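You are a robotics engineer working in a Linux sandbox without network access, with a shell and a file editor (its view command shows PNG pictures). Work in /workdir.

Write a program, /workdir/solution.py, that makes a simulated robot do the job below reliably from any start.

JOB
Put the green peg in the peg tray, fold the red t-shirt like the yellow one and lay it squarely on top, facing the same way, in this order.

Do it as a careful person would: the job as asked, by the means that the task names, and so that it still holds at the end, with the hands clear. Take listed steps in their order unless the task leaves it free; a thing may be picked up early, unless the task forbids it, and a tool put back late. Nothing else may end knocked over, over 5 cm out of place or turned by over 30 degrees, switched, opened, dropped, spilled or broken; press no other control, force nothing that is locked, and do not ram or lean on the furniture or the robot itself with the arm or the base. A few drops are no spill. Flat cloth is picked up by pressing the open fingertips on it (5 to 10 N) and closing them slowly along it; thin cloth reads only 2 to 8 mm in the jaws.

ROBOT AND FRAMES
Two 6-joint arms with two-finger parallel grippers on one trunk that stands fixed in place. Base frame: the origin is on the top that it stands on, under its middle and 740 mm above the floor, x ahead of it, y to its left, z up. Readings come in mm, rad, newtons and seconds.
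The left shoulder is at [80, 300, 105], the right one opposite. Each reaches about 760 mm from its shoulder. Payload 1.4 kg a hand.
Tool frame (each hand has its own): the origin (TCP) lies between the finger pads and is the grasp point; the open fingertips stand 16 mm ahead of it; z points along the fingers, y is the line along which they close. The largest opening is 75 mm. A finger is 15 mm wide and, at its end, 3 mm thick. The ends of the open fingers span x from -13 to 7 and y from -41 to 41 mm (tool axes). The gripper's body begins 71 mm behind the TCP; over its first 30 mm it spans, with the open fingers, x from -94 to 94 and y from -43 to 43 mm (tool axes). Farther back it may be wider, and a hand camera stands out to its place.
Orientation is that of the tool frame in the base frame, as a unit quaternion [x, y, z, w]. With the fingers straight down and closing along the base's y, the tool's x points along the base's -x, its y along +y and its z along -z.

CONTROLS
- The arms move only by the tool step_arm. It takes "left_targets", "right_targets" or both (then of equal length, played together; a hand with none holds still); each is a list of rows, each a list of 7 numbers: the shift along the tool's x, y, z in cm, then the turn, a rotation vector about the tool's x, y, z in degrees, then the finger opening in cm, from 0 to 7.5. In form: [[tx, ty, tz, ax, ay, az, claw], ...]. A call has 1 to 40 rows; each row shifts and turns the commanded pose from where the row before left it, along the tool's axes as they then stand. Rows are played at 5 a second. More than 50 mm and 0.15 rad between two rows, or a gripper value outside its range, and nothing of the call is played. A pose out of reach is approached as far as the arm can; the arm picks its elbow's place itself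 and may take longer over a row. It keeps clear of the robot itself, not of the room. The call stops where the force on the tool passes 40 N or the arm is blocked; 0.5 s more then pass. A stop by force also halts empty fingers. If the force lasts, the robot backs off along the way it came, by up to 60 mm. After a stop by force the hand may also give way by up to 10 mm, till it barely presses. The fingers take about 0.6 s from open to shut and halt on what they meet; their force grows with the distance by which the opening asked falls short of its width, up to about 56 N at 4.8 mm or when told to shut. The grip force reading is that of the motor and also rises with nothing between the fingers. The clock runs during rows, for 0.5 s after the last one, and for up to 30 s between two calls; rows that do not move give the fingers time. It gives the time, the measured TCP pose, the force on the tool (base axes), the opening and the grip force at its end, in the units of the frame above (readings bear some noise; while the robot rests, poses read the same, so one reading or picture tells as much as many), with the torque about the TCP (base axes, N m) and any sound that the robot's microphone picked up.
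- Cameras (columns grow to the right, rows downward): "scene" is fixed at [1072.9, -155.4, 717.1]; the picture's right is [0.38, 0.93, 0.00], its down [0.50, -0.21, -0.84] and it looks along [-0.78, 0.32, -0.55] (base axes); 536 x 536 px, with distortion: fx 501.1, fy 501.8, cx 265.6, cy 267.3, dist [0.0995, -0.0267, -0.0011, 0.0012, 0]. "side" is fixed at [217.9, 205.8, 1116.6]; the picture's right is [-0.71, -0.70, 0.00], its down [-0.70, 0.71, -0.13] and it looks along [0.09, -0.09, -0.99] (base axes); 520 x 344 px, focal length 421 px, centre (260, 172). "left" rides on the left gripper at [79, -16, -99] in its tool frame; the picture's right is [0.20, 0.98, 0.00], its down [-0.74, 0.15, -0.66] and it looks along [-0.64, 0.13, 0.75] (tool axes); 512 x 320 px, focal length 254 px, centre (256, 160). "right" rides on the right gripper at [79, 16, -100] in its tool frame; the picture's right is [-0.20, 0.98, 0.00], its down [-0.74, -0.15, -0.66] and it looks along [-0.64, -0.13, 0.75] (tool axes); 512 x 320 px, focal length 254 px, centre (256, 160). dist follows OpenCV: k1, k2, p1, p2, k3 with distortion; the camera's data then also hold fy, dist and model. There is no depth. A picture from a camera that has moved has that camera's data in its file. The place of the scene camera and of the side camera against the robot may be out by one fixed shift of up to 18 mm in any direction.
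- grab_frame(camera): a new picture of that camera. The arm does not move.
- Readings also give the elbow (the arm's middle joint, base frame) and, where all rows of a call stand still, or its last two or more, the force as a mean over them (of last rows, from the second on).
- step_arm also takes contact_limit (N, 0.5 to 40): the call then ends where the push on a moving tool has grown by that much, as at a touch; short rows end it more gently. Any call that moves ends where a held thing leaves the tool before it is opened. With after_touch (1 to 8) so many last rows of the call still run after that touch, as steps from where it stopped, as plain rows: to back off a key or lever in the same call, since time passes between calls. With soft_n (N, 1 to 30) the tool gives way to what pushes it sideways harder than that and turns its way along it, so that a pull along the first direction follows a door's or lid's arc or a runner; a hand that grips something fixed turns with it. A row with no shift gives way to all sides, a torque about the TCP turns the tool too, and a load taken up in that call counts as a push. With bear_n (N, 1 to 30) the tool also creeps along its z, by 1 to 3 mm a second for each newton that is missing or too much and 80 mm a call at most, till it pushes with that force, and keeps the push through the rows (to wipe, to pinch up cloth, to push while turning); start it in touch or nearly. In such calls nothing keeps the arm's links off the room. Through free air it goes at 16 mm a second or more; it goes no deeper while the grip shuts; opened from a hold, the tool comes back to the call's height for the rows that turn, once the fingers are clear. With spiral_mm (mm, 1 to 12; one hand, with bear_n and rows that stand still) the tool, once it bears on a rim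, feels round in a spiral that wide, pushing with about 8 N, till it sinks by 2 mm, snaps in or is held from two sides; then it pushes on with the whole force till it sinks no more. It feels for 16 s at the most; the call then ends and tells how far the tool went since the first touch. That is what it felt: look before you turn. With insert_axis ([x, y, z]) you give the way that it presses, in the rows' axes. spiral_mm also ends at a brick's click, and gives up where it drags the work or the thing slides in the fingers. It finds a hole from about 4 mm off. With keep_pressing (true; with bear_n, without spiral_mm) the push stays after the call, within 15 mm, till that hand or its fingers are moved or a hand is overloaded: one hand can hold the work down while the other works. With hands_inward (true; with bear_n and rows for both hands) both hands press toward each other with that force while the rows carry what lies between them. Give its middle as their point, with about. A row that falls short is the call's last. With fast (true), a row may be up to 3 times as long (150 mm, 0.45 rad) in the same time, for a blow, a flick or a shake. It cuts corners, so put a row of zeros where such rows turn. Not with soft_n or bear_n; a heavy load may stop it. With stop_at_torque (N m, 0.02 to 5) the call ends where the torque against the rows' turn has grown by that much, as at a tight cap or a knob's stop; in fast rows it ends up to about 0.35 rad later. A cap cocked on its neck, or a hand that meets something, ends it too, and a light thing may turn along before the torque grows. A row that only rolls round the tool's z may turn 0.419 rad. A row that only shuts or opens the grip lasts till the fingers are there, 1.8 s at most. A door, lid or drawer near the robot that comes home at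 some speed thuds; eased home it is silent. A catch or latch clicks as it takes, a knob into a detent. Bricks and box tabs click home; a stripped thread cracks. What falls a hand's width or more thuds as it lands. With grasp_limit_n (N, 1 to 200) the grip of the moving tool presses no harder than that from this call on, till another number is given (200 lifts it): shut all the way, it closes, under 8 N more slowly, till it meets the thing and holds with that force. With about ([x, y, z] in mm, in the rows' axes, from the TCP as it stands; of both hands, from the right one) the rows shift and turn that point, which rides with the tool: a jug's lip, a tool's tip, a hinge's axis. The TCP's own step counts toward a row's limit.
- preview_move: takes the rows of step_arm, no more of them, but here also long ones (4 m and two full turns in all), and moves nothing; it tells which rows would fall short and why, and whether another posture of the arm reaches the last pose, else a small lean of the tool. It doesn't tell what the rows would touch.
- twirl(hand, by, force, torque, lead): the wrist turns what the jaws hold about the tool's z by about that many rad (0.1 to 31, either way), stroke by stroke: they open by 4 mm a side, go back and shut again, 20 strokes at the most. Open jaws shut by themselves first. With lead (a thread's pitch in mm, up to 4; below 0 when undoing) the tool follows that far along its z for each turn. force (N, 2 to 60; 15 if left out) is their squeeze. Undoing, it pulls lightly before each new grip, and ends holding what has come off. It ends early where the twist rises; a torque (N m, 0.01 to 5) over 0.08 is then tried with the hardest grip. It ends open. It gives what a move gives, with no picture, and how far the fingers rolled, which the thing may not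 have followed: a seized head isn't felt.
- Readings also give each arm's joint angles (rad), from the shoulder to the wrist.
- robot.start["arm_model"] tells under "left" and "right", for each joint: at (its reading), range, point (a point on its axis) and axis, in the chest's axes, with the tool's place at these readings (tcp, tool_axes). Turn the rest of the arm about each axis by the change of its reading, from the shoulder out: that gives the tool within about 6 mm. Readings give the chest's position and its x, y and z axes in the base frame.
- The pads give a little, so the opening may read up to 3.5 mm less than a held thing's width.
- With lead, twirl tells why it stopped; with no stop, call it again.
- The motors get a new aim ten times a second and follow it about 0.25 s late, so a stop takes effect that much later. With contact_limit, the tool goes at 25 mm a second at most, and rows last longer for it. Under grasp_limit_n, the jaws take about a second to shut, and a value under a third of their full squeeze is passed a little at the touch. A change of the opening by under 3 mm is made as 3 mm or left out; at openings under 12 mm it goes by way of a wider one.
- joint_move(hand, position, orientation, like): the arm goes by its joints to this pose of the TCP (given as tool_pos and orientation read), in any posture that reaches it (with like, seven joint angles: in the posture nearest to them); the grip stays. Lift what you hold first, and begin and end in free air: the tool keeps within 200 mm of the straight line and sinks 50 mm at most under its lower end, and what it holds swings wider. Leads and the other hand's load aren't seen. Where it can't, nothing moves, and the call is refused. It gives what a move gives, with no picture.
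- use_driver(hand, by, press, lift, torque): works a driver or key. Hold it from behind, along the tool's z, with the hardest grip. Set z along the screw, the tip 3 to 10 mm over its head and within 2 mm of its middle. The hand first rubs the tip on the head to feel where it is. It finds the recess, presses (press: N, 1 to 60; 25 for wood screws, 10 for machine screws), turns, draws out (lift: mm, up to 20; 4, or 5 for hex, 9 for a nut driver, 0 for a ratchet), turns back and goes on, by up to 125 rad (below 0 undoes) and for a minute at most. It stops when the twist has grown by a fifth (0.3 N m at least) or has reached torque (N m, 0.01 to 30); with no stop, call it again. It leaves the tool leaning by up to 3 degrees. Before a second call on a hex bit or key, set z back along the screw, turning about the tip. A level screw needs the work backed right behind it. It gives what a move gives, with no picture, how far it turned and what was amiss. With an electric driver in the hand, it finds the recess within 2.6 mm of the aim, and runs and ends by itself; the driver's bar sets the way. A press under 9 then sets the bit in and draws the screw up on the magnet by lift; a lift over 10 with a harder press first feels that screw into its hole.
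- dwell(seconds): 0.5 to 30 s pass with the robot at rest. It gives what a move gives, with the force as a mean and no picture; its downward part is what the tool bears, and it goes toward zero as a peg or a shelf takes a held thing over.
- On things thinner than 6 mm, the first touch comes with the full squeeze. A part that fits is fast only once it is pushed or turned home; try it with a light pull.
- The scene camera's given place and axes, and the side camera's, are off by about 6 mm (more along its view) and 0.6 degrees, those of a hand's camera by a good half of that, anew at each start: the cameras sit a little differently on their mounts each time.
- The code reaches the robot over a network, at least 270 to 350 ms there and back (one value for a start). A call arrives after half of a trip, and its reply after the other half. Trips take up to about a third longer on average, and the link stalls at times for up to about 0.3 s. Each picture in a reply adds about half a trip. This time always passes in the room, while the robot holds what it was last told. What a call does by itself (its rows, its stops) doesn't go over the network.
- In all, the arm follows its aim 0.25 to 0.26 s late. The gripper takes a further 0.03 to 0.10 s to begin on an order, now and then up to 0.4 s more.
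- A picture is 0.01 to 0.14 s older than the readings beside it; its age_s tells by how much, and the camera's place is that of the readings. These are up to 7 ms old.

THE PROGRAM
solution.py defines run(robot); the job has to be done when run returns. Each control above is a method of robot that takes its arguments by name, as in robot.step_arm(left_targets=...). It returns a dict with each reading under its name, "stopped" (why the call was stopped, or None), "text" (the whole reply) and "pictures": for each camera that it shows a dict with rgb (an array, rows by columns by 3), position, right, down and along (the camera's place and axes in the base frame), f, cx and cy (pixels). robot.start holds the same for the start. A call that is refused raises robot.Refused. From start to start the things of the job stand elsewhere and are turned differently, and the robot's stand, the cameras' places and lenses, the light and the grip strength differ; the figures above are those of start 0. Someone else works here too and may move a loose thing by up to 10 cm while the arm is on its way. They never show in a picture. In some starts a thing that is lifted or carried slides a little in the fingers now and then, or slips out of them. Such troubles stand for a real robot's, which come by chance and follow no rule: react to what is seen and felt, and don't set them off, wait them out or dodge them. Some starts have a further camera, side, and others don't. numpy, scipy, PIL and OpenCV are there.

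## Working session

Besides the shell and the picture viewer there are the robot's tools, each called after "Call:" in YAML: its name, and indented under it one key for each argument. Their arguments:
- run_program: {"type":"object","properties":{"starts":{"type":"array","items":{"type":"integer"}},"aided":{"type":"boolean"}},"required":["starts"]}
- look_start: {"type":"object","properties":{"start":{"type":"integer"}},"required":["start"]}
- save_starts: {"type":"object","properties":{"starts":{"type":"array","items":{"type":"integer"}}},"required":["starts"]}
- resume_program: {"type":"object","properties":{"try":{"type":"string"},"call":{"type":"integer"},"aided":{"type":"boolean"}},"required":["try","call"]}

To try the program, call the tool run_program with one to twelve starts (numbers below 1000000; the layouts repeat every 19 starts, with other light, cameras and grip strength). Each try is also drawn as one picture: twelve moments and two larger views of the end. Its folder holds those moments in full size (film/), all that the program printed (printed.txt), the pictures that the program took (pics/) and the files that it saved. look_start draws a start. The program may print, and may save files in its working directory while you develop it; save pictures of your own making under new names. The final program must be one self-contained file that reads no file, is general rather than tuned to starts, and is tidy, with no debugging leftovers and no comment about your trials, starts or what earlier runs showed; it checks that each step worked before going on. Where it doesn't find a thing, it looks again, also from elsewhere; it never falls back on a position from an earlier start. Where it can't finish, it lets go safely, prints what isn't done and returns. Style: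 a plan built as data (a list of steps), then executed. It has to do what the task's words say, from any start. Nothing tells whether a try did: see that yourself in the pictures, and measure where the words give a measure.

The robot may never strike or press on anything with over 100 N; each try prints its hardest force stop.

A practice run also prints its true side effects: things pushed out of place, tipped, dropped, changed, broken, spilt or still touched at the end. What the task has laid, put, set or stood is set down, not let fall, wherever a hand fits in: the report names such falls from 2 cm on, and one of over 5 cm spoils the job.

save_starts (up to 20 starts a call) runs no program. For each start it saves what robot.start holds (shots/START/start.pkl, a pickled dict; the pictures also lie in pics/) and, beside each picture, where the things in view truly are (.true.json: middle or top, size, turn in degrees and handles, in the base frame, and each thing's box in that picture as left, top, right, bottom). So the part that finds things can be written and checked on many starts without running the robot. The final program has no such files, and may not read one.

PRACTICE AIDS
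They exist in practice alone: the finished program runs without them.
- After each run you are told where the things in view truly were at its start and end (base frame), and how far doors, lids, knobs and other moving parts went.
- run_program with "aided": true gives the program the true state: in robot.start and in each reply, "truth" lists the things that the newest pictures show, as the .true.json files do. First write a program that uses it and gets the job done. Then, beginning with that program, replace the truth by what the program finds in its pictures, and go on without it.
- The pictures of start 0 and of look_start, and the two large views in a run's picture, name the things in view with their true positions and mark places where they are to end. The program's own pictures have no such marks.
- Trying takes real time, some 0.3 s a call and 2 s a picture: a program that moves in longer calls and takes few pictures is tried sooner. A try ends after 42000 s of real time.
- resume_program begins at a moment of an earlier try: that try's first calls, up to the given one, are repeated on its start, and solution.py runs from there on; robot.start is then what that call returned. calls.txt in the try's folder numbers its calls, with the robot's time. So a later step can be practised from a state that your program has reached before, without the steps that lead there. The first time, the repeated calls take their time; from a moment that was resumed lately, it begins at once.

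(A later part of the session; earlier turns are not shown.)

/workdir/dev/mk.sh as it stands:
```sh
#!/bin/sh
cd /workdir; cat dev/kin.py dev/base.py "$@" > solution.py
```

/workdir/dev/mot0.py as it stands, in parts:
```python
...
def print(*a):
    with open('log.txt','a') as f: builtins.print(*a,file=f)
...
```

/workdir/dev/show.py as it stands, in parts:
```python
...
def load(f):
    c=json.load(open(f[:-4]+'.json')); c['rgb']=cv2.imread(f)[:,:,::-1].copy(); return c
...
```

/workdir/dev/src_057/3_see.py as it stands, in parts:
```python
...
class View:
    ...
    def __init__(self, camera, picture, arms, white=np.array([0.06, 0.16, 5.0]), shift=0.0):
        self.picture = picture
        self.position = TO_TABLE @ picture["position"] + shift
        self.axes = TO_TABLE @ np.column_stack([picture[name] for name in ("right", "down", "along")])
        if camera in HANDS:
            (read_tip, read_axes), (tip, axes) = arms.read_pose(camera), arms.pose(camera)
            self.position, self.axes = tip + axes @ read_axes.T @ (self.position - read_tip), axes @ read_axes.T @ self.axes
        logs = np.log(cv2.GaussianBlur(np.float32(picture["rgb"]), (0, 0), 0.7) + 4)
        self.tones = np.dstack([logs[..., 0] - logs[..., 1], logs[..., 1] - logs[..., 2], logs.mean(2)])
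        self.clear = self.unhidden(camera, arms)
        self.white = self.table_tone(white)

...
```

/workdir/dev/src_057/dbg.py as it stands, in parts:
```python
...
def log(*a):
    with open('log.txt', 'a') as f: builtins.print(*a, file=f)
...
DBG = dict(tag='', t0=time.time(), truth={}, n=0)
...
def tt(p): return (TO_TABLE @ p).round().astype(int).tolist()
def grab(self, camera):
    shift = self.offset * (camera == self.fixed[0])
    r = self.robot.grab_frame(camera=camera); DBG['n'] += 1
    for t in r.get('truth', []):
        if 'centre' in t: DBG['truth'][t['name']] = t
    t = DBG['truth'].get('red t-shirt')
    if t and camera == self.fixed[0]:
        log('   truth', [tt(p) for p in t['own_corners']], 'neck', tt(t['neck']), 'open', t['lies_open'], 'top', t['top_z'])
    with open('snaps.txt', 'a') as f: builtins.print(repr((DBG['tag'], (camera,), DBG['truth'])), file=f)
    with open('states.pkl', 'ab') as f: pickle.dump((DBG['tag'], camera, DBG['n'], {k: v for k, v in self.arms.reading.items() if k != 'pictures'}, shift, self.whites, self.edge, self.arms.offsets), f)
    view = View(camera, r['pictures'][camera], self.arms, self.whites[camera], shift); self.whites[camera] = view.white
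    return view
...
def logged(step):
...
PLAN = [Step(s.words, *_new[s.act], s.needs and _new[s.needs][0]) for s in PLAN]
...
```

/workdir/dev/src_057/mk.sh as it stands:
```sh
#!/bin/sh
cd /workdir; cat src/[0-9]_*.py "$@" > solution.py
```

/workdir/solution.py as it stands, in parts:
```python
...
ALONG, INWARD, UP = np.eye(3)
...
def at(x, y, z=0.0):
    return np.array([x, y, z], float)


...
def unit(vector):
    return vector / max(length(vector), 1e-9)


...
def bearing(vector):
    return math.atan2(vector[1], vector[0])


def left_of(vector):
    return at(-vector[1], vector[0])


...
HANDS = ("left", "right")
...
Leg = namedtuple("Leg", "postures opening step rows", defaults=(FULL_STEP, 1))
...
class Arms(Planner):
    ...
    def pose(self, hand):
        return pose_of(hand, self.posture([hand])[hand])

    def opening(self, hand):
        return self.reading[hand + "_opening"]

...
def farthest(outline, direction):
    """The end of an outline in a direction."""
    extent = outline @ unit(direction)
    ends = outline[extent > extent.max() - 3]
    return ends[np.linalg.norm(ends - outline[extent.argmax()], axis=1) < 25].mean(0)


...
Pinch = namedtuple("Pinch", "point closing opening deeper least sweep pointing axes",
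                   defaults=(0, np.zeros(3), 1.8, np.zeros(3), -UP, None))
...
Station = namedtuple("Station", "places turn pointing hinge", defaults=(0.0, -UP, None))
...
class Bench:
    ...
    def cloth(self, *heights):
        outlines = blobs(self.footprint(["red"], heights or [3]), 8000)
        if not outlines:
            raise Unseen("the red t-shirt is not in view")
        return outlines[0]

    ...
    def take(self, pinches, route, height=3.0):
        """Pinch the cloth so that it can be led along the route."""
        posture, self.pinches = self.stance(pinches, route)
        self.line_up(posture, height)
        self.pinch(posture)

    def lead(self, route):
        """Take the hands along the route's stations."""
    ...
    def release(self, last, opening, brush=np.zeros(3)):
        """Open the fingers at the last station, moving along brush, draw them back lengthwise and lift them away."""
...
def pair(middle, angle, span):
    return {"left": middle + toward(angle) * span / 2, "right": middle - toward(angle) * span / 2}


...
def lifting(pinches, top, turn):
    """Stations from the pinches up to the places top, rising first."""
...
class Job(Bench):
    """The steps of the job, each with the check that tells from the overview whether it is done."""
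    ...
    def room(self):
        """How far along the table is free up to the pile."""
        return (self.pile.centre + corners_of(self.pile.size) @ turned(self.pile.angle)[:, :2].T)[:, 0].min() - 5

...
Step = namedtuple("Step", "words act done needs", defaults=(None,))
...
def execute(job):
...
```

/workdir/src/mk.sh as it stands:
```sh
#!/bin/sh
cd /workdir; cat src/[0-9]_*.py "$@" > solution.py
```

View /workdir/dev/o0.png

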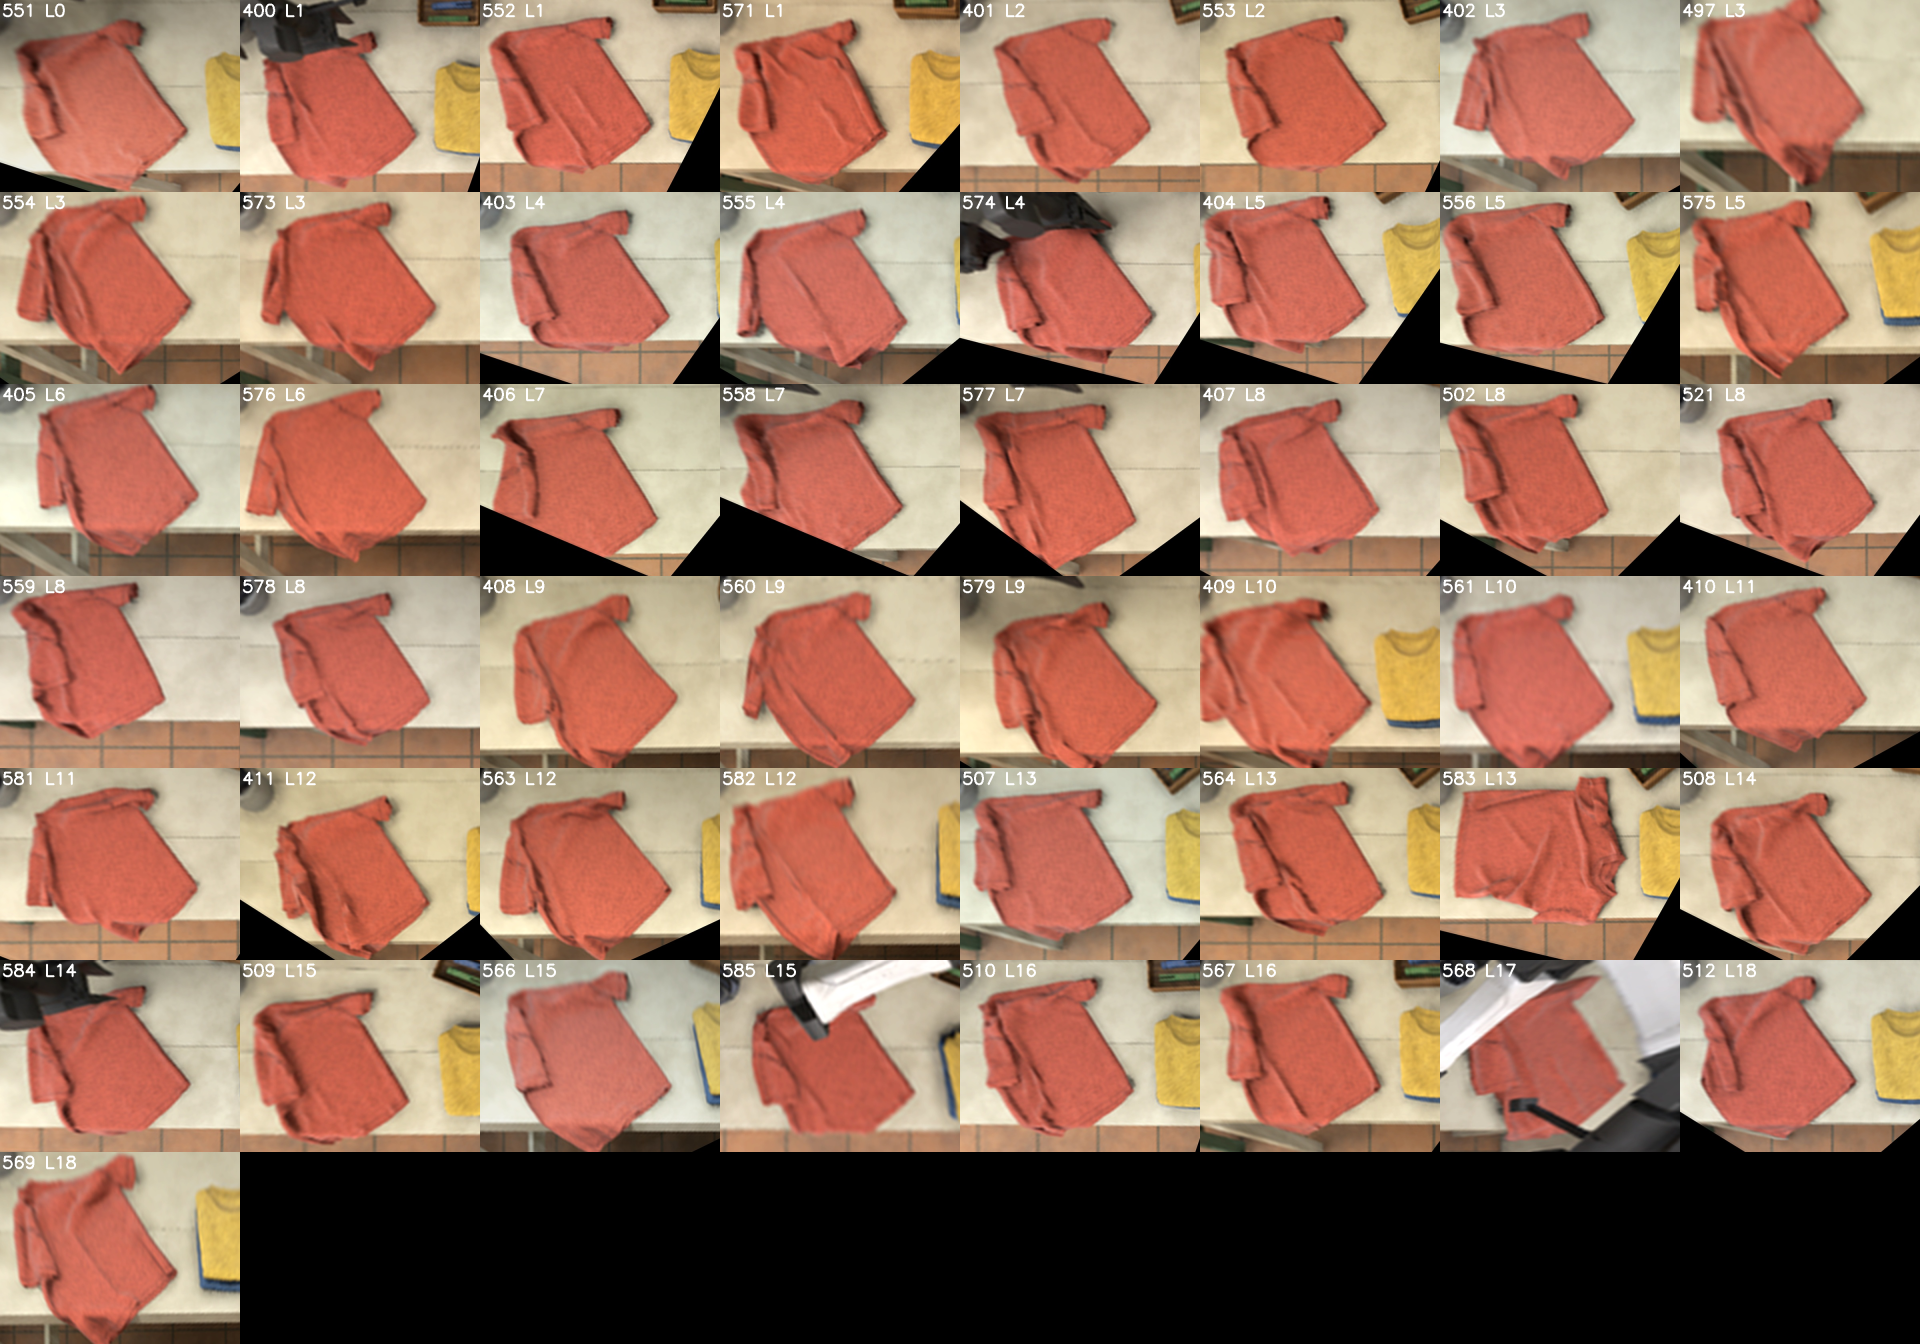

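```bash
cd /workdir; python3 - <<'E'
import pickle
V={588:0,18:1,1918:1,1937:1,37:1,1956:2,1975:2,1994:2,2013:3,2032:3,2051:3,2070:0}
fp={tuple(round(x) for x in pickle.load(open(f'shots/{s}/start.pkl','rb'))['left_tool_pos']+pickle.load(open(f'shots/{s}/start.pkl','rb'))['right_tool_pos']):v for s,v in V.items()}
print(len(fp))
open('dev/r53.py','w').write('VARIANTS = %r\n'%fp+'''
def open_heap(self):
    outline, edge, V = self.cloth(2, 20), self.edge, DBG['V']
    gaps = np.linalg.norm(outline[::2, None] - outline[::2], axis=2)
    ends = sorted(outline[::2][list(np.unravel_index(gaps.argmax(), gaps.shape))], key=lambda end: end @ at(1, 1))
    ends = [farthest(outline, end - other) for end, other in (ends, ends[::-1])]
    line = unit(ends[1] - ends[0])
    pinches = {"right": Pinch(ends[0] + 14 * line + UP, line, 55, 10 * line),
               "left": Pinch(ends[1] - 18 * line + UP, left_of(line), 55, -10 * line)}
    span, middle, last = gaps.max() + 25, np.clip(self.room() - 280, 200, 230), min(edge + 305, -50)
    way = [(edge - 75, 315, 0), (edge - 75, 185, 0), (edge - 20, 75, 0), (edge + 80, 38, 0), (edge + 180, 36, 0.04),
           (last - 37, 30, 0.14), (last, 10, 0.2)]
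    if V == 2: way[:2] = [(edge - 110, 340, 0.15), (edge - 100, 200, 0.1)]
    stations = [Station(pair(at(middle, inward, up), angle, span - 2 * index), angle - bearing(line))
                for index, (inward, up, angle) in enumerate(way)]
    if V == 3:
        first = Station(pair(at(middle + 60, edge + 60, 400), 0.0, span), -bearing(line))
        up = lifting(pinches, first.places, -bearing(line))[:3] + [first]
    else:
        up = lifting(pinches, stations[0].places, -bearing(line))
    route = [Leg(up + stations, 0)]
    self.take(pinches, route, 14)
    if V == 0:
        self.lead(route)
    else:
        for part in (up + stations[:1], stations[1:2], stations[2:]):
            self.lead([Leg(part, 0)])
    self.release(stations[-1], 50)

def run(robot):
    key = np.array(robot.start['left_tool_pos'] + robot.start['right_tool_pos'])
    DBG['V'] = int(os.environ['VAR']) if 'VAR' in os.environ else VARIANTS[min(VARIANTS, key=lambda k: np.abs(key - k).sum())]
    log('TRIAL variant', DBG['V'])
    job = Job(robot)
    class Spy:
        def __getattr__(s, name): return getattr(robot, name)
        def step_arm(s, **k):
            r = robot.step_arm(**k)
            if DBG['tag'] == 'open_heap' and job.taken:
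                job.arms.reading = r
                job.grab('scene'); t = DBG['truth']['red t-shirt']
                log('TRIAL', len(k['left_targets']), [(job.arms.pose(h)[0].round().astype(int).tolist(), job.arms.opening(h)) for h in HANDS], 'hem', [tt(p) for p in t['own_corners'][:2]], 'sleeves', [tt(p) for p in t['own_corners'][2:]])
            return r
    job.arms.robot = Spy()
    del PLAN[3:]
    PLAN[2] = PLAN[2]._replace(act=logged(Step('', open_heap, None))[0])
    execute(job)
    t = DBG['truth']['red t-shirt']
    log('TRIAL end hem', [tt(p) for p in t['own_corners'][:2]], 'sleeves', [tt(p) for p in t['own_corners'][2:]], 'open', t['lies_open'], 'area', round(cv2.contourArea(np.float32(job.cloth()[:, :2]))))
import os
''')
E
src/mk.sh src/dbg.py dev/r53.py; for v in 0 1 2 3; do VAR=$v python3 dev/fake2.py 18 3 | grep "WARN\|SETB\|SHORT\|Not done\|Error\|Done\|TRIAL" | cut -c1-130; done
```

```text
3
Done.
TRIAL variant 0
TRIAL 14 [([353, -462, 242], 5), ([70, -460, 243], 5)] hem [[382, -181, 1], [316, -192, 1]] sleeves [[275, -199, 5], [460, -161, 1
TRIAL 13 [([350, -51, 14], 5), ([80, -101, 11], 5)] hem [[382, -181, 1], [316, -192, 1]] sleeves [[275, -199, 5], [460, -161, 1]]
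TRIAL end hem [[382, -181, 1], [316, -192, 1]] sleeves [[275, -199, 5], [460, -161, 1]] open 0.24 area 109565
Done.
TRIAL variant 0
TRIAL 14 [([377, -410, 288], 5), ([77, -409, 290], 5)] hem [[331, -66, 1], [286, -115, 1]] sleeves [[258, -148, 5], [381, -1, 1]]
TRIAL 13 [([370, -23, 14], 5), ([94, -71, 13], 5)] hem [[331, -66, 1], [286, -115, 1]] sleeves [[258, -148, 5], [381, -1, 1]]
TRIAL end hem [[331, -66, 1], [286, -115, 1]] sleeves [[258, -148, 5], [381, -1, 1]] open 0.24 area 96849
Done.
TRIAL variant 1
TRIAL 12 [([353, -459, 317], 5), ([56, -455, 316], 5)] hem [[382, -181, 1], [316, -192, 1]] sleeves [[275, -199, 5], [460, -161, 1
TRIAL 3 [([361, -454, 183], 5), ([68, -458, 183], 5)] hem [[382, -181, 1], [316, -192, 1]] sleeves [[275, -199, 5], [460, -161, 1]
TRIAL 12 [([350, -51, 14], 5), ([80, -101, 11], 5)] hem [[382, -181, 1], [316, -192, 1]] sleeves [[275, -199, 5], [460, -161, 1]]
TRIAL end hem [[382, -181, 1], [316, -192, 1]] sleeves [[275, -199, 5], [460, -161, 1]] open 0.24 area 109565
Done.
TRIAL variant 1
TRIAL 14 [([376, -408, 317], 5), ([71, -405, 319], 5)] hem [[331, -66, 1], [286, -115, 1]] sleeves [[258, -148, 5], [381, -1, 1]]
TRIAL 4 [([379, -404, 182], 5), ([83, -408, 183], 5)] hem [[331, -66, 1], [286, -115, 1]] sleeves [[258, -148, 5], [381, -1, 1]]
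TRIAL 11 [([370, -23, 14], 5), ([94, -71, 13], 5)] hem [[331, -66, 1], [286, -115, 1]] sleeves [[258, -148, 5], [381, -1, 1]]
TRIAL end hem [[331, -66, 1], [286, -115, 1]] sleeves [[258, -148, 5], [381, -1, 1]] open 0.24 area 96849
Done.
TRIAL variant 2
TRIAL 14 [([351, -471, 342], 5), ([63, -514, 340], 5)] hem [[382, -181, 1], [316, -192, 1]] sleeves [[275, -199, 5], [460, -161, 1
TRIAL 4 [([360, -465, 197], 5), ([71, -495, 197], 5)] hem [[382, -181, 1], [316, -192, 1]] sleeves [[275, -199, 5], [460, -161, 1]
TRIAL 12 [([350, -51, 14], 5), ([80, -101, 11], 5)] hem [[382, -181, 1], [316, -192, 1]] sleeves [[275, -199, 5], [460, -161, 1]]
TRIAL end hem [[382, -181, 1], [316, -192, 1]] sleeves [[275, -199, 5], [460, -161, 1]] open 0.24 area 109565
Done.
TRIAL variant 2
TRIAL 14 [([374, -421, 342], 5), ([75, -465, 338], 5)] hem [[331, -66, 1], [286, -115, 1]] sleeves [[258, -148, 5], [381, -1, 1]]
TRIAL 4 [([378, -415, 197], 5), ([85, -448, 198], 5)] hem [[331, -66, 1], [286, -115, 1]] sleeves [[258, -148, 5], [381, -1, 1]]
TRIAL 11 [([370, -23, 14], 5), ([94, -71, 13], 5)] hem [[331, -66, 1], [286, -115, 1]] sleeves [[258, -148, 5], [381, -1, 1]]
TRIAL end hem [[331, -66, 1], [286, -115, 1]] sleeves [[258, -148, 5], [381, -1, 1]] open 0.24 area 96849
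Done.
TRIAL variant 3
TRIAL 8 [([446, -227, 318], 5), ([184, -246, 319], 5)] hem [[382, -181, 1], [316, -192, 1]] sleeves [[275, -199, 5], [460, -161, 1
TRIAL 7 [([353, -458, 317], 5), ([63, -454, 308], 5)] hem [[382, -181, 1], [316, -192, 1]] sleeves [[275, -199, 5], [460, -161, 1]
TRIAL 3 [([364, -454, 183], 5), ([68, -458, 183], 5)] hem [[382, -181, 1], [316, -192, 1]] sleeves [[275, -199, 5], [460, -161, 1]
TRIAL 12 [([350, -51, 14], 5), ([80, -101, 11], 5)] hem [[382, -181, 1], [316, -192, 1]] sleeves [[275, -199, 5], [460, -161, 1]]
TRIAL end hem [[382, -181, 1], [316, -192, 1]] sleeves [[275, -199, 5], [460, -161, 1]] open 0.24 area 109565
Done.
TRIAL variant 3
TRIAL 9 [([425, -124, 317], 5), ([168, -203, 323], 5)] hem [[331, -66, 1], [286, -115, 1]] sleeves [[258, -148, 5], [381, -1, 1]]
TRIAL 8 [([376, -408, 316], 5), ([70, -404, 314], 5)] hem [[331, -66, 1], [286, -115, 1]] sleeves [[258, -148, 5], [381, -1, 1]]
TRIAL 4 [([379, -404, 182], 5), ([83, -408, 183], 5)] hem [[331, -66, 1], [286, -115, 1]] sleeves [[258, -148, 5], [381, -1, 1]]
TRIAL 11 [([370, -23, 14], 5), ([94, -71, 13], 5)] hem [[331, -66, 1], [286, -115, 1]] sleeves [[258, -148, 5], [381, -1, 1]]
TRIAL end hem [[331, -66, 1], [286, -115, 1]] sleeves [[258, -148, 5], [381, -1, 1]] open 0.24 area 96849
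```

```bash
cd /workdir; python3 - <<'E'
import pickle,re
V={588:0,18:1,1918:1,1937:1,37:1,1956:2,1975:2,1994:2,2013:3,2032:3,2051:3,2070:1}
def key(s):
    st=pickle.load(open(f'shots/{s}/start.pkl','rb')); return tuple(round(float(x),1) for x in st['pictures']['scene']['position'])
fp={key(s):v for s,v in V.items()}
print(len(fp),fp)
t=open('dev/r53.py').read().split('\n',1)[1].replace("np.array(robot.start['left_tool_pos'] + robot.start['right_tool_pos'])","np.array(robot.start['pictures']['scene']['position'])")
open('dev/r53.py','w').write('VARIANTS = %r\n'%fp+t)
E
src/mk.sh src/dbg.py dev/r53.py; python3 dev/fake2.py 18 2013 | grep "WARN\|SETB\|SHORT\|Not done\|Error\|Done\|TRIAL v"; for s in $(seq 587 598); do echo $s $(grep -c . runs/057_start$s/calls.txt); done | tr '\n' ' '
```

```text
12 {(960.4, 499.4, 756.8): 0, (969.8, 123.3, 872.1): 1, (1092.2, 416.2, 640.5): 1, (803.9, 453.1, 911.7): 1, (822.0, 518.0, 864.2): 1, (958.8, 314.9, 849.4): 2, (1130.4, 129.0, 681.4): 2, (952.0, 289.1, 863.2): 2, (880.1, 223.1, 933.7): 3, (883.2, 210.3, 933.6): 3, (1023.2, 91.3, 819.7): 3, (1366.5, 135.2, 954.2): 1}
Done.
TRIAL variant 1
Done.
TRIAL variant 3
587 128 588 92 589 115 590 110 591 127 592 131 593 116 594 110 595 131 596 131 597 131 598 126 
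```

Call:
run_program:
  starts: [18,37,588,1918,1937,1956,1975,1994,2013,2032,2051,2070]
  aided: true

```text
start 18: the program ran to its end; ended at 79 s after 38 calls; force stops 0; side effects: none; picture: runs/060_start18/film.png
truly, at the start (base frame, mm): green peg middle [191.0, 6.0, 8.0], turned -164.0 degrees; peg tray top [427.0, 518.0, 5.0], turned 10.0 degrees; red t-shirt middle [399.0, 123.0, 26.0], its own corners (two of the hem, then the upper outer ends) [[398.0, 142.0, 1.0], [359.0, 88.0, 1.0], [335.0, 54.0, 5.0], [439.0, 211.0, 1.0]], the middle of its top edge [294.0, 77.0, 1.0], 24% lying open; folded yellow t-shirt middle [565.0, 259.0, 31.0], turned 47.0 degrees; folded blue t-shirt middle [564.0, 255.0, 10.0], turned 45.0 degrees; peg tray middle [427.0, 518.0, 15.0], turned 10.0 degrees; blue peg middle [428.0, 541.0, 13.0], turned 13.0 degrees
truly, at the end (base frame, mm): green peg middle [421.0, 509.0, 13.0], turned -169.0 degrees; peg tray top [427.0, 518.0, 5.0], turned 10.0 degrees; red t-shirt middle [286.0, 27.0, 9.0], its own corners (two of the hem, then the upper outer ends) [[455.0, 72.0, 10.0], [503.0, -60.0, -16.0], [262.0, -166.0, 7.0], [263.0, 193.0, 1.0]], the middle of its top edge [132.0, -5.0, 2.0], 61% lying open; blue peg middle [428.0, 541.0, 13.0], turned 13.0 degrees; peg tray middle [427.0, 518.0, 15.0], turned 10.0 degrees
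Done.

start 37: the program ran to its end; ended at 79 s after 38 calls; force stops 0; side effects: none; picture: runs/060_start37/film.png
truly, at the start (base frame, mm): green peg middle [191.0, 6.0, 8.0], turned -164.0 degrees; peg tray top [427.0, 518.0, 5.0], turned 10.0 degrees; red t-shirt middle [399.0, 123.0, 26.0], its own corners (two of the hem, then the upper outer ends) [[398.0, 142.0, 1.0], [359.0, 88.0, 1.0], [335.0, 54.0, 5.0], [439.0, 211.0, 1.0]], the middle of its top edge [294.0, 77.0, 1.0], 24% lying open; folded yellow t-shirt middle [565.0, 259.0, 31.0], turned 47.0 degrees; folded blue t-shirt middle [564.0, 255.0, 10.0], turned 45.0 degrees; peg tray middle [427.0, 518.0, 15.0], turned 10.0 degrees; blue peg middle [428.0, 541.0, 13.0], turned 13.0 degrees
truly, at the end (base frame, mm): green peg middle [421.0, 507.0, 13.0], turned -171.0 degrees; peg tray top [427.0, 518.0, 5.0], turned 10.0 degrees; red t-shirt middle [298.0, 4.0, 5.0], its own corners (two of the hem, then the upper outer ends) [[512.0, 121.0, 4.0], [432.0, -135.0, -85.0], [265.0, -163.0, 9.0], [265.0, 192.0, 1.0]], the middle of its top edge [128.0, 0.0, 2.0], 70% lying open; blue peg middle [428.0, 541.0, 13.0], turned 13.0 degrees; peg tray middle [427.0, 518.0, 15.0], turned 10.0 degrees
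Done.

start 588: the program ran to its end; ended at 78 s after 36 calls; force stops 0; side effects: none; picture: runs/060_start588/film.png
truly, at the start (base frame, mm): green peg middle [191.0, 6.0, 8.0], turned -164.0 degrees; peg tray top [427.0, 518.0, 5.0], turned 10.0 degrees; red t-shirt middle [399.0, 123.0, 26.0], its own corners (two of the hem, then the upper outer ends) [[398.0, 142.0, 1.0], [359.0, 88.0, 1.0], [335.0, 54.0, 5.0], [439.0, 211.0, 1.0]], the middle of its top edge [294.0, 77.0, 1.0], 24% lying open; folded yellow t-shirt middle [565.0, 259.0, 31.0], turned 47.0 degrees; folded blue t-shirt middle [564.0, 255.0, 10.0], turned 45.0 degrees; peg tray middle [427.0, 518.0, 15.0], turned 10.0 degrees; blue peg middle [428.0, 541.0, 13.0], turned 13.0 degrees
truly, at the end (base frame, mm): green peg middle [420.0, 509.0, 13.0], turned -171.0 degrees; peg tray top [427.0, 518.0, 5.0], turned 10.0 degrees; red t-shirt middle [288.0, 39.0, 9.0], its own corners (two of the hem, then the upper outer ends) [[446.0, 93.0, 7.0], [513.0, -38.0, 0.0], [273.0, -160.0, 2.0], [267.0, 178.0, 7.0]], the middle of its top edge [127.0, -3.0, 2.0], 60% lying open; blue peg middle [428.0, 541.0, 13.0], turned 13.0 degrees; peg tray middle [427.0, 518.0, 15.0], turned 10.0 degrees
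Done.

start 1918: the program ran to its end; ended at 79 s after 36 calls; force stops 0; side effects: none; picture: runs/060_start1918/film.png
truly, at the start (base frame, mm): green peg middle [191.0, 6.0, 8.0], turned -164.0 degrees; peg tray top [427.0, 518.0, 5.0], turned 10.0 degrees; red t-shirt middle [399.0, 123.0, 26.0], its own corners (two of the hem, then the upper outer ends) [[398.0, 142.0, 1.0], [359.0, 88.0, 1.0], [335.0, 54.0, 5.0], [439.0, 211.0, 1.0]], the middle of its top edge [294.0, 77.0, 1.0], 24% lying open; folded yellow t-shirt middle [565.0, 259.0, 31.0], turned 47.0 degrees; folded blue t-shirt middle [564.0, 255.0, 10.0], turned 45.0 degrees; peg tray middle [427.0, 518.0, 15.0], turned 10.0 degrees; blue peg middle [428.0, 541.0, 13.0], turned 13.0 degrees
truly, at the end (base frame, mm): green peg middle [424.0, 504.0, 13.0], turned -171.0 degrees; peg tray top [427.0, 518.0, 5.0], turned 10.0 degrees; red t-shirt middle [286.0, 38.0, 9.0], its own corners (two of the hem, then the upper outer ends) [[451.0, 79.0, 5.0], [513.0, -39.0, 9.0], [214.0, -185.0, 5.0], [270.0, 193.0, 1.0]], the middle of its top edge [119.0, 16.0, 5.0], 64% lying open; blue peg middle [428.0, 541.0, 13.0], turned 13.0 degrees; peg tray middle [427.0, 518.0, 15.0], turned 10.0 degrees
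Done.

start 1937: the program ran to its end; ended at 80 s after 35 calls; force stops 0; side effects: none; picture: runs/060_start1937/film.png
truly, at the start (base frame, mm): green peg middle [191.0, 6.0, 8.0], turned -164.0 degrees; peg tray top [427.0, 518.0, 5.0], turned 10.0 degrees; red t-shirt middle [399.0, 123.0, 26.0], its own corners (two of the hem, then the upper outer ends) [[398.0, 142.0, 1.0], [359.0, 88.0, 1.0], [335.0, 54.0, 5.0], [439.0, 211.0, 1.0]], the middle of its top edge [294.0, 77.0, 1.0], 24% lying open; folded yellow t-shirt middle [565.0, 259.0, 31.0], turned 47.0 degrees; folded blue t-shirt middle [564.0, 255.0, 10.0], turned 45.0 degrees; peg tray middle [427.0, 518.0, 15.0], turned 10.0 degrees; blue peg middle [428.0, 541.0, 13.0], turned 13.0 degrees
truly, at the end (base frame, mm): green peg middle [426.0, 515.0, 13.0], turned -170.0 degrees; peg tray top [427.0, 518.0, 5.0], turned 10.0 degrees; red t-shirt middle [291.0, 1.0, 5.0], its own corners (two of the hem, then the upper outer ends) [[506.0, 113.0, 3.0], [428.0, -144.0, -80.0], [291.0, -131.0, 21.0], [259.0, 189.0, 2.0]], the middle of its top edge [116.0, -5.0, 2.0], 68% lying open; blue peg middle [428.0, 544.0, 13.0], turned 14.0 degrees; peg tray middle [427.0, 518.0, 15.0], turned 10.0 degrees
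Done.

start 1956: the program ran to its end; ended at 80 s after 38 calls; force stops 0; side effects: none; picture: runs/060_start1956/film.png
truly, at the start (base frame, mm): green peg middle [191.0, 6.0, 8.0], turned -164.0 degrees; peg tray top [427.0, 518.0, 5.0], turned 10.0 degrees; red t-shirt middle [399.0, 123.0, 26.0], its own corners (two of the hem, then the upper outer ends) [[398.0, 142.0, 1.0], [359.0, 88.0, 1.0], [335.0, 54.0, 5.0], [439.0, 211.0, 1.0]], the middle of its top edge [294.0, 77.0, 1.0], 24% lying open; folded yellow t-shirt middle [565.0, 259.0, 31.0], turned 47.0 degrees; folded blue t-shirt middle [564.0, 255.0, 10.0], turned 45.0 degrees; peg tray middle [427.0, 518.0, 15.0], turned 10.0 degrees; blue peg middle [428.0, 541.0, 13.0], turned 13.0 degrees
truly, at the end (base frame, mm): green peg middle [420.0, 505.0, 13.0], turned -171.0 degrees; peg tray top [427.0, 518.0, 5.0], turned 10.0 degrees; red t-shirt middle [296.0, 3.0, 6.0], its own corners (two of the hem, then the upper outer ends) [[503.0, 115.0, 12.0], [456.0, -125.0, -65.0], [285.0, -147.0, 25.0], [254.0, 190.0, 1.0]], the middle of its top edge [106.0, 1.0, 2.0], 68% lying open; blue peg middle [428.0, 541.0, 13.0], turned 13.0 degrees; peg tray middle [427.0, 518.0, 15.0], turned 10.0 degrees
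Done.

start 1975: the program ran to its end; ended at 85 s after 38 calls; force stops 0; side effects: none; picture: runs/060_start1975/film.png
truly, at the start (base frame, mm): green peg middle [191.0, 6.0, 8.0], turned -164.0 degrees; peg tray top [427.0, 518.0, 5.0], turned 10.0 degrees; red t-shirt middle [399.0, 123.0, 26.0], its own corners (two of the hem, then the upper outer ends) [[398.0, 142.0, 1.0], [359.0, 88.0, 1.0], [335.0, 54.0, 5.0], [439.0, 211.0, 1.0]], the middle of its top edge [294.0, 77.0, 1.0], 24% lying open; folded yellow t-shirt middle [565.0, 259.0, 31.0], turned 47.0 degrees; folded blue t-shirt middle [564.0, 255.0, 10.0], turned 45.0 degrees; peg tray middle [427.0, 518.0, 15.0], turned 10.0 degrees; blue peg middle [428.0, 541.0, 13.0], turned 13.0 degrees
truly, at the end (base frame, mm): green peg middle [424.0, 508.0, 13.0], turned -170.0 degrees; peg tray top [427.0, 518.0, 5.0], turned 10.0 degrees; red t-shirt middle [305.0, 9.0, 6.0], its own corners (two of the hem, then the upper outer ends) [[515.0, 119.0, 5.0], [450.0, -134.0, -74.0], [295.0, -148.0, 9.0], [263.0, 187.0, 1.0]], the middle of its top edge [121.0, 6.0, 2.0], 66% lying open; blue peg middle [428.0, 541.0, 13.0], turned 13.0 degrees; peg tray middle [427.0, 518.0, 15.0], turned 10.0 degrees
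Done.

start 1994: the program ran to its end; ended at 81 s after 37 calls; force stops 0; side effects: none; picture: runs/060_start1994/film.png
truly, at the start (base frame, mm): green peg middle [191.0, 6.0, 8.0], turned -164.0 degrees; peg tray top [427.0, 518.0, 5.0], turned 10.0 degrees; red t-shirt middle [399.0, 123.0, 26.0], its own corners (two of the hem, then the upper outer ends) [[398.0, 142.0, 1.0], [359.0, 88.0, 1.0], [335.0, 54.0, 5.0], [439.0, 211.0, 1.0]], the middle of its top edge [294.0, 77.0, 1.0], 24% lying open; folded yellow t-shirt middle [565.0, 259.0, 31.0], turned 47.0 degrees; folded blue t-shirt middle [564.0, 255.0, 10.0], turned 45.0 degrees; peg tray middle [427.0, 518.0, 15.0], turned 10.0 degrees; blue peg middle [428.0, 541.0, 13.0], turned 13.0 degrees
truly, at the end (base frame, mm): green peg middle [423.0, 509.0, 13.0], turned -170.0 degrees; peg tray top [427.0, 518.0, 5.0], turned 10.0 degrees; red t-shirt middle [302.0, 8.0, 5.0], its own corners (two of the hem, then the upper outer ends) [[512.0, 118.0, 3.0], [435.0, -134.0, -84.0], [284.0, -130.0, 20.0], [264.0, 183.0, 3.0]], the middle of its top edge [128.0, -7.0, 2.0], 65% lying open; blue peg middle [428.0, 541.0, 13.0], turned 13.0 degrees; peg tray middle [427.0, 518.0, 15.0], turned 10.0 degrees
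Done.

start 2013: the program ran to its end; ended at 83 s after 38 calls; force stops 0; side effects: none; picture: runs/060_start2013/film.png
truly, at the start (base frame, mm): green peg middle [191.0, 6.0, 8.0], turned -164.0 degrees; peg tray top [427.0, 518.0, 5.0], turned 10.0 degrees; red t-shirt middle [399.0, 123.0, 26.0], its own corners (two of the hem, then the upper outer ends) [[398.0, 142.0, 1.0], [359.0, 88.0, 1.0], [335.0, 54.0, 5.0], [439.0, 211.0, 1.0]], the middle of its top edge [294.0, 77.0, 1.0], 24% lying open; folded yellow t-shirt middle [565.0, 259.0, 31.0], turned 47.0 degrees; folded blue t-shirt middle [564.0, 255.0, 10.0], turned 45.0 degrees; peg tray middle [427.0, 518.0, 15.0], turned 10.0 degrees; blue peg middle [428.0, 541.0, 13.0], turned 13.0 degrees
truly, at the end (base frame, mm): green peg middle [424.0, 512.0, 13.0], turned -171.0 degrees; peg tray top [427.0, 518.0, 5.0], turned 10.0 degrees; red t-shirt middle [295.0, 1.0, 5.0], its own corners (two of the hem, then the upper outer ends) [[514.0, 103.0, 5.0], [425.0, -144.0, -80.0], [283.0, -141.0, 26.0], [260.0, 188.0, 1.0]], the middle of its top edge [127.0, -6.0, 2.0], 68% lying open; blue peg middle [428.0, 541.0, 13.0], turned 13.0 degrees; peg tray middle [427.0, 518.0, 15.0], turned 10.0 degrees
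Done.

start 2032: the program ran to its end; ended at 81 s after 38 calls; force stops 0; side effects: none; picture: runs/060_start2032/film.png
truly, at the start (base frame, mm): green peg middle [191.0, 6.0, 8.0], turned -164.0 degrees; peg tray top [427.0, 518.0, 5.0], turned 10.0 degrees; red t-shirt middle [399.0, 123.0, 26.0], its own corners (two of the hem, then the upper outer ends) [[398.0, 142.0, 1.0], [359.0, 88.0, 1.0], [335.0, 54.0, 5.0], [439.0, 211.0, 1.0]], the middle of its top edge [294.0, 77.0, 1.0], 24% lying open; folded yellow t-shirt middle [565.0, 259.0, 31.0], turned 47.0 degrees; folded blue t-shirt middle [564.0, 255.0, 10.0], turned 45.0 degrees; peg tray middle [427.0, 518.0, 15.0], turned 10.0 degrees; blue peg middle [428.0, 541.0, 13.0], turned 13.0 degrees
truly, at the end (base frame, mm): green peg middle [423.0, 506.0, 13.0], turned -170.0 degrees; peg tray top [427.0, 518.0, 5.0], turned 10.0 degrees; red t-shirt middle [289.0, 4.0, 5.0], its own corners (two of the hem, then the upper outer ends) [[506.0, 115.0, 4.0], [429.0, -144.0, -75.0], [267.0, -146.0, 24.0], [256.0, 191.0, 1.0]], the middle of its top edge [119.0, -3.0, 2.0], 69% lying open; blue peg middle [428.0, 541.0, 13.0], turned 13.0 degrees; peg tray middle [427.0, 518.0, 15.0], turned 10.0 degrees
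Done.

start 2051: the program ran to its end; ended at 79 s after 38 calls; force stops 0; side effects: none; picture: runs/060_start2051/film.png
truly, at the start (base frame, mm): green peg middle [191.0, 6.0, 8.0], turned -164.0 degrees; peg tray top [427.0, 518.0, 5.0], turned 10.0 degrees; red t-shirt middle [399.0, 123.0, 26.0], its own corners (two of the hem, then the upper outer ends) [[398.0, 142.0, 1.0], [359.0, 88.0, 1.0], [335.0, 54.0, 5.0], [439.0, 211.0, 1.0]], the middle of its top edge [294.0, 77.0, 1.0], 24% lying open; folded yellow t-shirt middle [565.0, 259.0, 31.0], turned 47.0 degrees; folded blue t-shirt middle [564.0, 255.0, 10.0], turned 45.0 degrees; peg tray middle [427.0, 518.0, 15.0], turned 10.0 degrees; blue peg middle [428.0, 541.0, 13.0], turned 13.0 degrees
truly, at the end (base frame, mm): green peg middle [429.0, 509.0, 13.0], turned -170.0 degrees; peg tray top [427.0, 518.0, 5.0], turned 10.0 degrees; red t-shirt middle [289.0, -1.0, 5.0], its own corners (two of the hem, then the upper outer ends) [[509.0, 103.0, 2.0], [419.0, -150.0, -82.0], [266.0, -145.0, 28.0], [259.0, 182.0, 3.0]], the middle of its top edge [122.0, -7.0, 6.0], 69% lying open; blue peg middle [428.0, 541.0, 13.0], turned 13.0 degrees; peg tray middle [427.0, 518.0, 15.0], turned 10.0 degrees
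Done.

start 2070: the program ran to its end; ended at 78 s after 36 calls; force stops 0; side effects: none; picture: runs/060_start2070/film.png
truly, at the start (base frame, mm): green peg middle [191.0, 6.0, 8.0], turned -164.0 degrees; peg tray top [427.0, 518.0, 5.0], turned 10.0 degrees; red t-shirt middle [399.0, 123.0, 26.0], its own corners (two of the hem, then the upper outer ends) [[398.0, 142.0, 1.0], [359.0, 88.0, 1.0], [335.0, 54.0, 5.0], [439.0, 211.0, 1.0]], the middle of its top edge [294.0, 77.0, 1.0], 24% lying open; folded yellow t-shirt middle [565.0, 259.0, 31.0], turned 47.0 degrees; folded blue t-shirt middle [564.0, 255.0, 10.0], turned 45.0 degrees; peg tray middle [427.0, 518.0, 15.0], turned 10.0 degrees; blue peg middle [428.0, 541.0, 13.0], turned 13.0 degrees
truly, at the end (base frame, mm): green peg middle [421.0, 512.0, 13.0], turned -169.0 degrees; peg tray top [427.0, 518.0, 5.0], turned 10.0 degrees; red t-shirt middle [291.0, 38.0, 10.0], its own corners (two of the hem, then the upper outer ends) [[453.0, 110.0, 7.0], [512.0, -51.0, 6.0], [277.0, -150.0, 8.0], [263.0, 189.0, 3.0]], the middle of its top edge [114.0, 11.0, 2.0], 59% lying open; blue peg middle [428.0, 542.0, 13.0], turned 12.0 degrees; peg tray middle [427.0, 518.0, 15.0], turned 10.0 degrees
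Done.
```

```bash
cd /workdir; for s in 588 18 37 1918 1937 2070 1956 1975 1994 2013 2032 2051; do echo == $s; grep TRIAL runs/060_start$s/log.txt | cut -c7-200; done
```

```text
== 588
variant 0
10 [([397, -290, 264], 5.9), ([160, -308, 272], 3.6)] hem [[389, -335, 89], [344, -333, 2]] sleeves [[124, -361, 82], [392, -300, 263]]
10 [([319, -416, 98], 5.3), ([78, -417, 103], 3.6)] hem [[301, -457, -76], [261, -459, -181]] sleeves [[34, -474, -83], [315, -424, 94]]
9 [([317, -49, 11], 5.3), ([84, -104, 11], 3.6)] hem [[381, -250, 7], [336, -390, 0]] sleeves [[80, -306, 3], [315, -62, 7]]
end hem [[381, -250, 7], [336, -390, 0]] sleeves [[80, -306, 2], [315, -63, 7]] open 0.6 area 88237
== 18
variant 1
8 [([425, -231, 206], 4.8), ([203, -252, 223], 3.4)] hem [[404, -242, 11], [308, -216, 1]] sleeves [[191, -273, 22], [429, -233, 205]]
7 [([311, -455, 297], 4.6), ([64, -456, 316], 3.4)] hem [[296, -491, 108], [232, -482, 22]] sleeves [[32, -480, 128], [310, -462, 298]]
4 [([324, -459, 184], 4.6), ([80, -459, 188], 3.4)] hem [[307, -479, -11], [261, -473, -98]] sleeves [[47, -476, -6], [325, -461, 180]]
12 [([315, -53, 10], 4.6), ([83, -104, 12], 3.4)] hem [[373, -271, 10], [313, -398, -16]] sleeves [[68, -303, 8], [320, -62, 9]]
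end hem [[373, -271, 10], [313, -398, -16]] sleeves [[68, -303, 7], [322, -49, 1]] open 0.61 area 88332
== 37
variant 1
8 [([424, -225, 208], 4.6), ([206, -250, 221], 5.8)] hem [[419, -249, 7], [306, -213, 1]] sleeves [[177, -254, 27], [431, -228, 208]]
7 [([311, -456, 297], 4.6), ([65, -455, 313], 5.8)] hem [[313, -506, 108], [234, -497, 6]] sleeves [[30, -448, 127], [315, -465, 307]]
4 [([321, -456, 187], 4.6), ([78, -457, 185], 5.8)] hem [[293, -511, -67], [183, -460, -200]] sleeves [[48, -464, -5], [326, -460, 185]]
12 [([312, -52, 12], 4.6), ([84, -105, 12], 5.8)] hem [[447, -277, 4], [211, -400, -85]] sleeves [[73, -301, 9], [320, -59, 13]]
end hem [[448, -276, 4], [210, -401, -85]] sleeves [[72, -303, 9], [323, -52, 1]] open 0.7 area 101317
== 1918
variant 1
14 [([322, -452, 303], 4.8), ([63, -451, 314], 4.1)] hem [[316, -477, 111], [256, -445, 12]] sleeves [[21, -483, 132], [315, -457, 298]]
4 [([334, -449, 183], 4.8), ([77, -454, 184], 4.1)] hem [[319, -472, -10], [267, -462, -110]] sleeves [[37, -489, -3], [327, -452, 176]]
11 [([327, -42, 7], 4.4), ([87, -100, 13], 4.1)] hem [[375, -263, 5], [335, -390, 9]] sleeves [[21, -281, 5], [325, -53, 4]]
end hem [[375, -263, 5], [335, -390, 9]] sleeves [[21, -282, 5], [327, -54, 1]] open 0.64 area 94943
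== 1937
variant 1
14 [([306, -461, 311], 5.8), ([67, -457, 317], 5.4)] hem [[319, -515, 55], [131, -465, -66]] sleeves [[54, -494, 128], [311, -467, 307]]
4 [([317, -457, 195], 5.8), ([78, -460, 184], 5.4)] hem [[327, -508, -63], [173, -453, -196]] sleeves [[41, -481, -4], [324, -458, 187]]
12 [([310, -51, 10], 5.7), ([88, -108, 14], 5.5)] hem [[438, -278, 3], [201, -403, -80]] sleeves [[113, -298, 21], [320, -56, 7]]
end hem [[438, -278, 3], [201, -404, -80]] sleeves [[113, -298, 21], [317, -49, 2]] open 0.68 area 98122
== 2070
variant 1
14 [([310, -458, 312], 7.4), ([69, -450, 311], 3.1)] hem [[317, -496, 133], [256, -464, 26]] sleeves [[44, -461, 140], [310, -466, 315]]
4 [([317, -453, 177], 7.4), ([76, -450, 186], 3.1)] hem [[307, -479, -13], [261, -465, -115]] sleeves [[39, -474, 9], [317, -459, 173]]
11 [([314, -49, 10], 7.0), ([91, -96, 11], 3.1)] hem [[398, -243, 7], [326, -398, 6]] sleeves [[91, -301, 9], [320, -58, 6]]
end hem [[398, -243, 7], [326, -398, 6]] sleeves [[90, -302, 8], [320, -52, 3]] open 0.59 area 87384
== 1956
variant 2
8 [([428, -237, 227], 6.1), ([197, -264, 242], 4.0)] hem [[388, -182, 2], [301, -205, 1]] sleeves [[185, -308, 55], [427, -239, 228]]
8 [([312, -468, 334], 6.1), ([62, -504, 329], 4.0)] hem [[337, -494, 83], [126, -494, -27]] sleeves [[45, -542, 153], [310, -474, 330]]
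4 [([323, -465, 192], 6.1), ([73, -491, 196], 4.0)] hem [[332, -488, -63], [141, -493, -171]] sleeves [[37, -532, 17], [322, -467, 183]]
12 [([315, -44, 8], 5.8), ([80, -99, 11], 4.0)] hem [[437, -276, 12], [234, -408, -65]] sleeves [[98, -305, 25], [317, -54, 6]]
end hem [[437, -274, 12], [234, -411, -65]] sleeves [[98, -305, 25], [314, -45, 1]] open 0.68 area 96526
== 1975
variant 2
9 [([424, -238, 242], 4.5), ([197, -267, 251], 3.8)] hem [[400, -187, 2], [290, -209, 1]] sleeves [[170, -293, 74], [420, -242, 234]]
8 [([317, -467, 342], 4.2), ([72, -507, 333], 3.8)] hem [[307, -515, 85], [141, -476, -26]] sleeves [[37, -513, 166], [310, -476, 338]]
4 [([328, -465, 196], 4.2), ([84, -490, 199], 3.8)] hem [[313, -515, -62], [149, -483, -176]] sleeves [[37, -501, 28], [324, -471, 187]]
12 [([318, -48, 10], 4.2), ([88, -100, 11], 3.8)] hem [[448, -280, 5], [224, -415, -73]] sleeves [[104, -313, 10], [316, -57, 4]]
end hem [[448, -280, 5], [223, -413, -74]] sleeves [[104, -313, 9], [318, -54, 1]] open 0.66 area 93521
== 1994
variant 2
8 [([426, -243, 228], 6.4), ([198, -258, 239], 3.7)] hem [[388, -182, 2], [305, -201, 1]] sleeves [[194, -274, 57], [422, -243, 225]]
8 [([316, -471, 325], 6.2), ([63, -508, 329], 3.5)] hem [[305, -522, 77], [149, -511, -41]] sleeves [[47, -521, 161], [310, -476, 324]]
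4 [([324, -468, 182], 6.2), ([71, -494, 199], 3.5)] hem [[328, -498, -69], [144, -479, -185]] sleeves [[57, -519, 18], [320, -469, 178]]
12 [([318, -53, 12], 6.0), ([81, -100, 11], 3.5)] hem [[445, -279, 3], [213, -397, -84]] sleeves [[107, -291, 19], [317, -62, 10]]
end hem [[445, -279, 3], [213, -402, -84]] sleeves [[109, -293, 20], [316, -57, 3]] open 0.65 area 93723
== 2013
variant 3
9 [([440, -189, 298], 4.5), ([212, -216, 302], 4.5)] hem [[462, -201, 46], [273, -215, 1]] sleeves [[173, -260, 114], [436, -194, 293]]
8 [([318, -454, 304], 4.5), ([71, -442, 320], 4.5)] hem [[304, -522, 53], [144, -475, -64]] sleeves [[38, -470, 136], [310, -465, 302]]
4 [([324, -449, 179], 4.5), ([78, -445, 187], 4.9)] hem [[308, -498, -77], [159, -439, -198]] sleeves [[29, -473, 6], [319, -455, 172]]
12 [([318, -50, 8], 4.5), ([83, -95, 13], 4.9)] hem [[436, -291, 5], [199, -399, -81]] sleeves [[99, -300, 25], [315, -57, 2]]
end hem [[436, -291, 5], [199, -402, -80]] sleeves [[100, -300, 26], [317, -51, 1]] open 0.68 area 97324
== 2032
variant 3
9 [([431, -201, 303], 6.0), ([201, -224, 303], 3.8)] hem [[463, -216, 52], [271, -224, 1]] sleeves [[177, -230, 110], [432, -203, 303]]
8 [([316, -450, 308], 6.0), ([63, -455, 309], 3.8)] hem [[337, -505, 56], [148, -486, -75]] sleeves [[45, -468, 121], [316, -456, 307]]
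4 [([325, -449, 181], 6.0), ([73, -455, 184], 3.7)] hem [[346, -483, -75], [158, -445, -205]] sleeves [[34, -462, -5], [326, -452, 176]]
12 [([312, -46, 11], 5.9), ([80, -102, 13], 3.7)] hem [[439, -276, 4], [202, -402, -76]] sleeves [[85, -291, 24], [316, -54, 9]]
end hem [[439, -276, 4], [202, -405, -75]] sleeves [[86, -292, 24], [316, -46, 1]] open 0.69 area 98510
== 2051
variant 3
9 [([438, -196, 295], 4.6), ([208, -224, 297], 3.6)] hem [[467, -212, 41], [277, -211, 1]] sleeves [[192, -250, 105], [433, -198, 293]]
8 [([316, -453, 301], 4.6), ([65, -458, 312], 3.6)] hem [[304, -519, 50], [137, -496, -79]] sleeves [[35, -478, 131], [310, -460, 300]]
4 [([321, -454, 187], 4.6), ([69, -453, 183], 3.6)] hem [[305, -509, -69], [163, -440, -206]] sleeves [[35, -479, -5], [315, -456, 181]]
12 [([316, -49, 10], 4.6), ([86, -108, 15], 3.6)] hem [[433, -288, 2], [190, -398, -83]] sleeves [[85, -291, 28], [314, -58, 10]]
end hem [[433, -287, 2], [190, -402, -82]] sleeves [[86, -291, 28], [312, -54, 3]] open 0.69 area 97367
```

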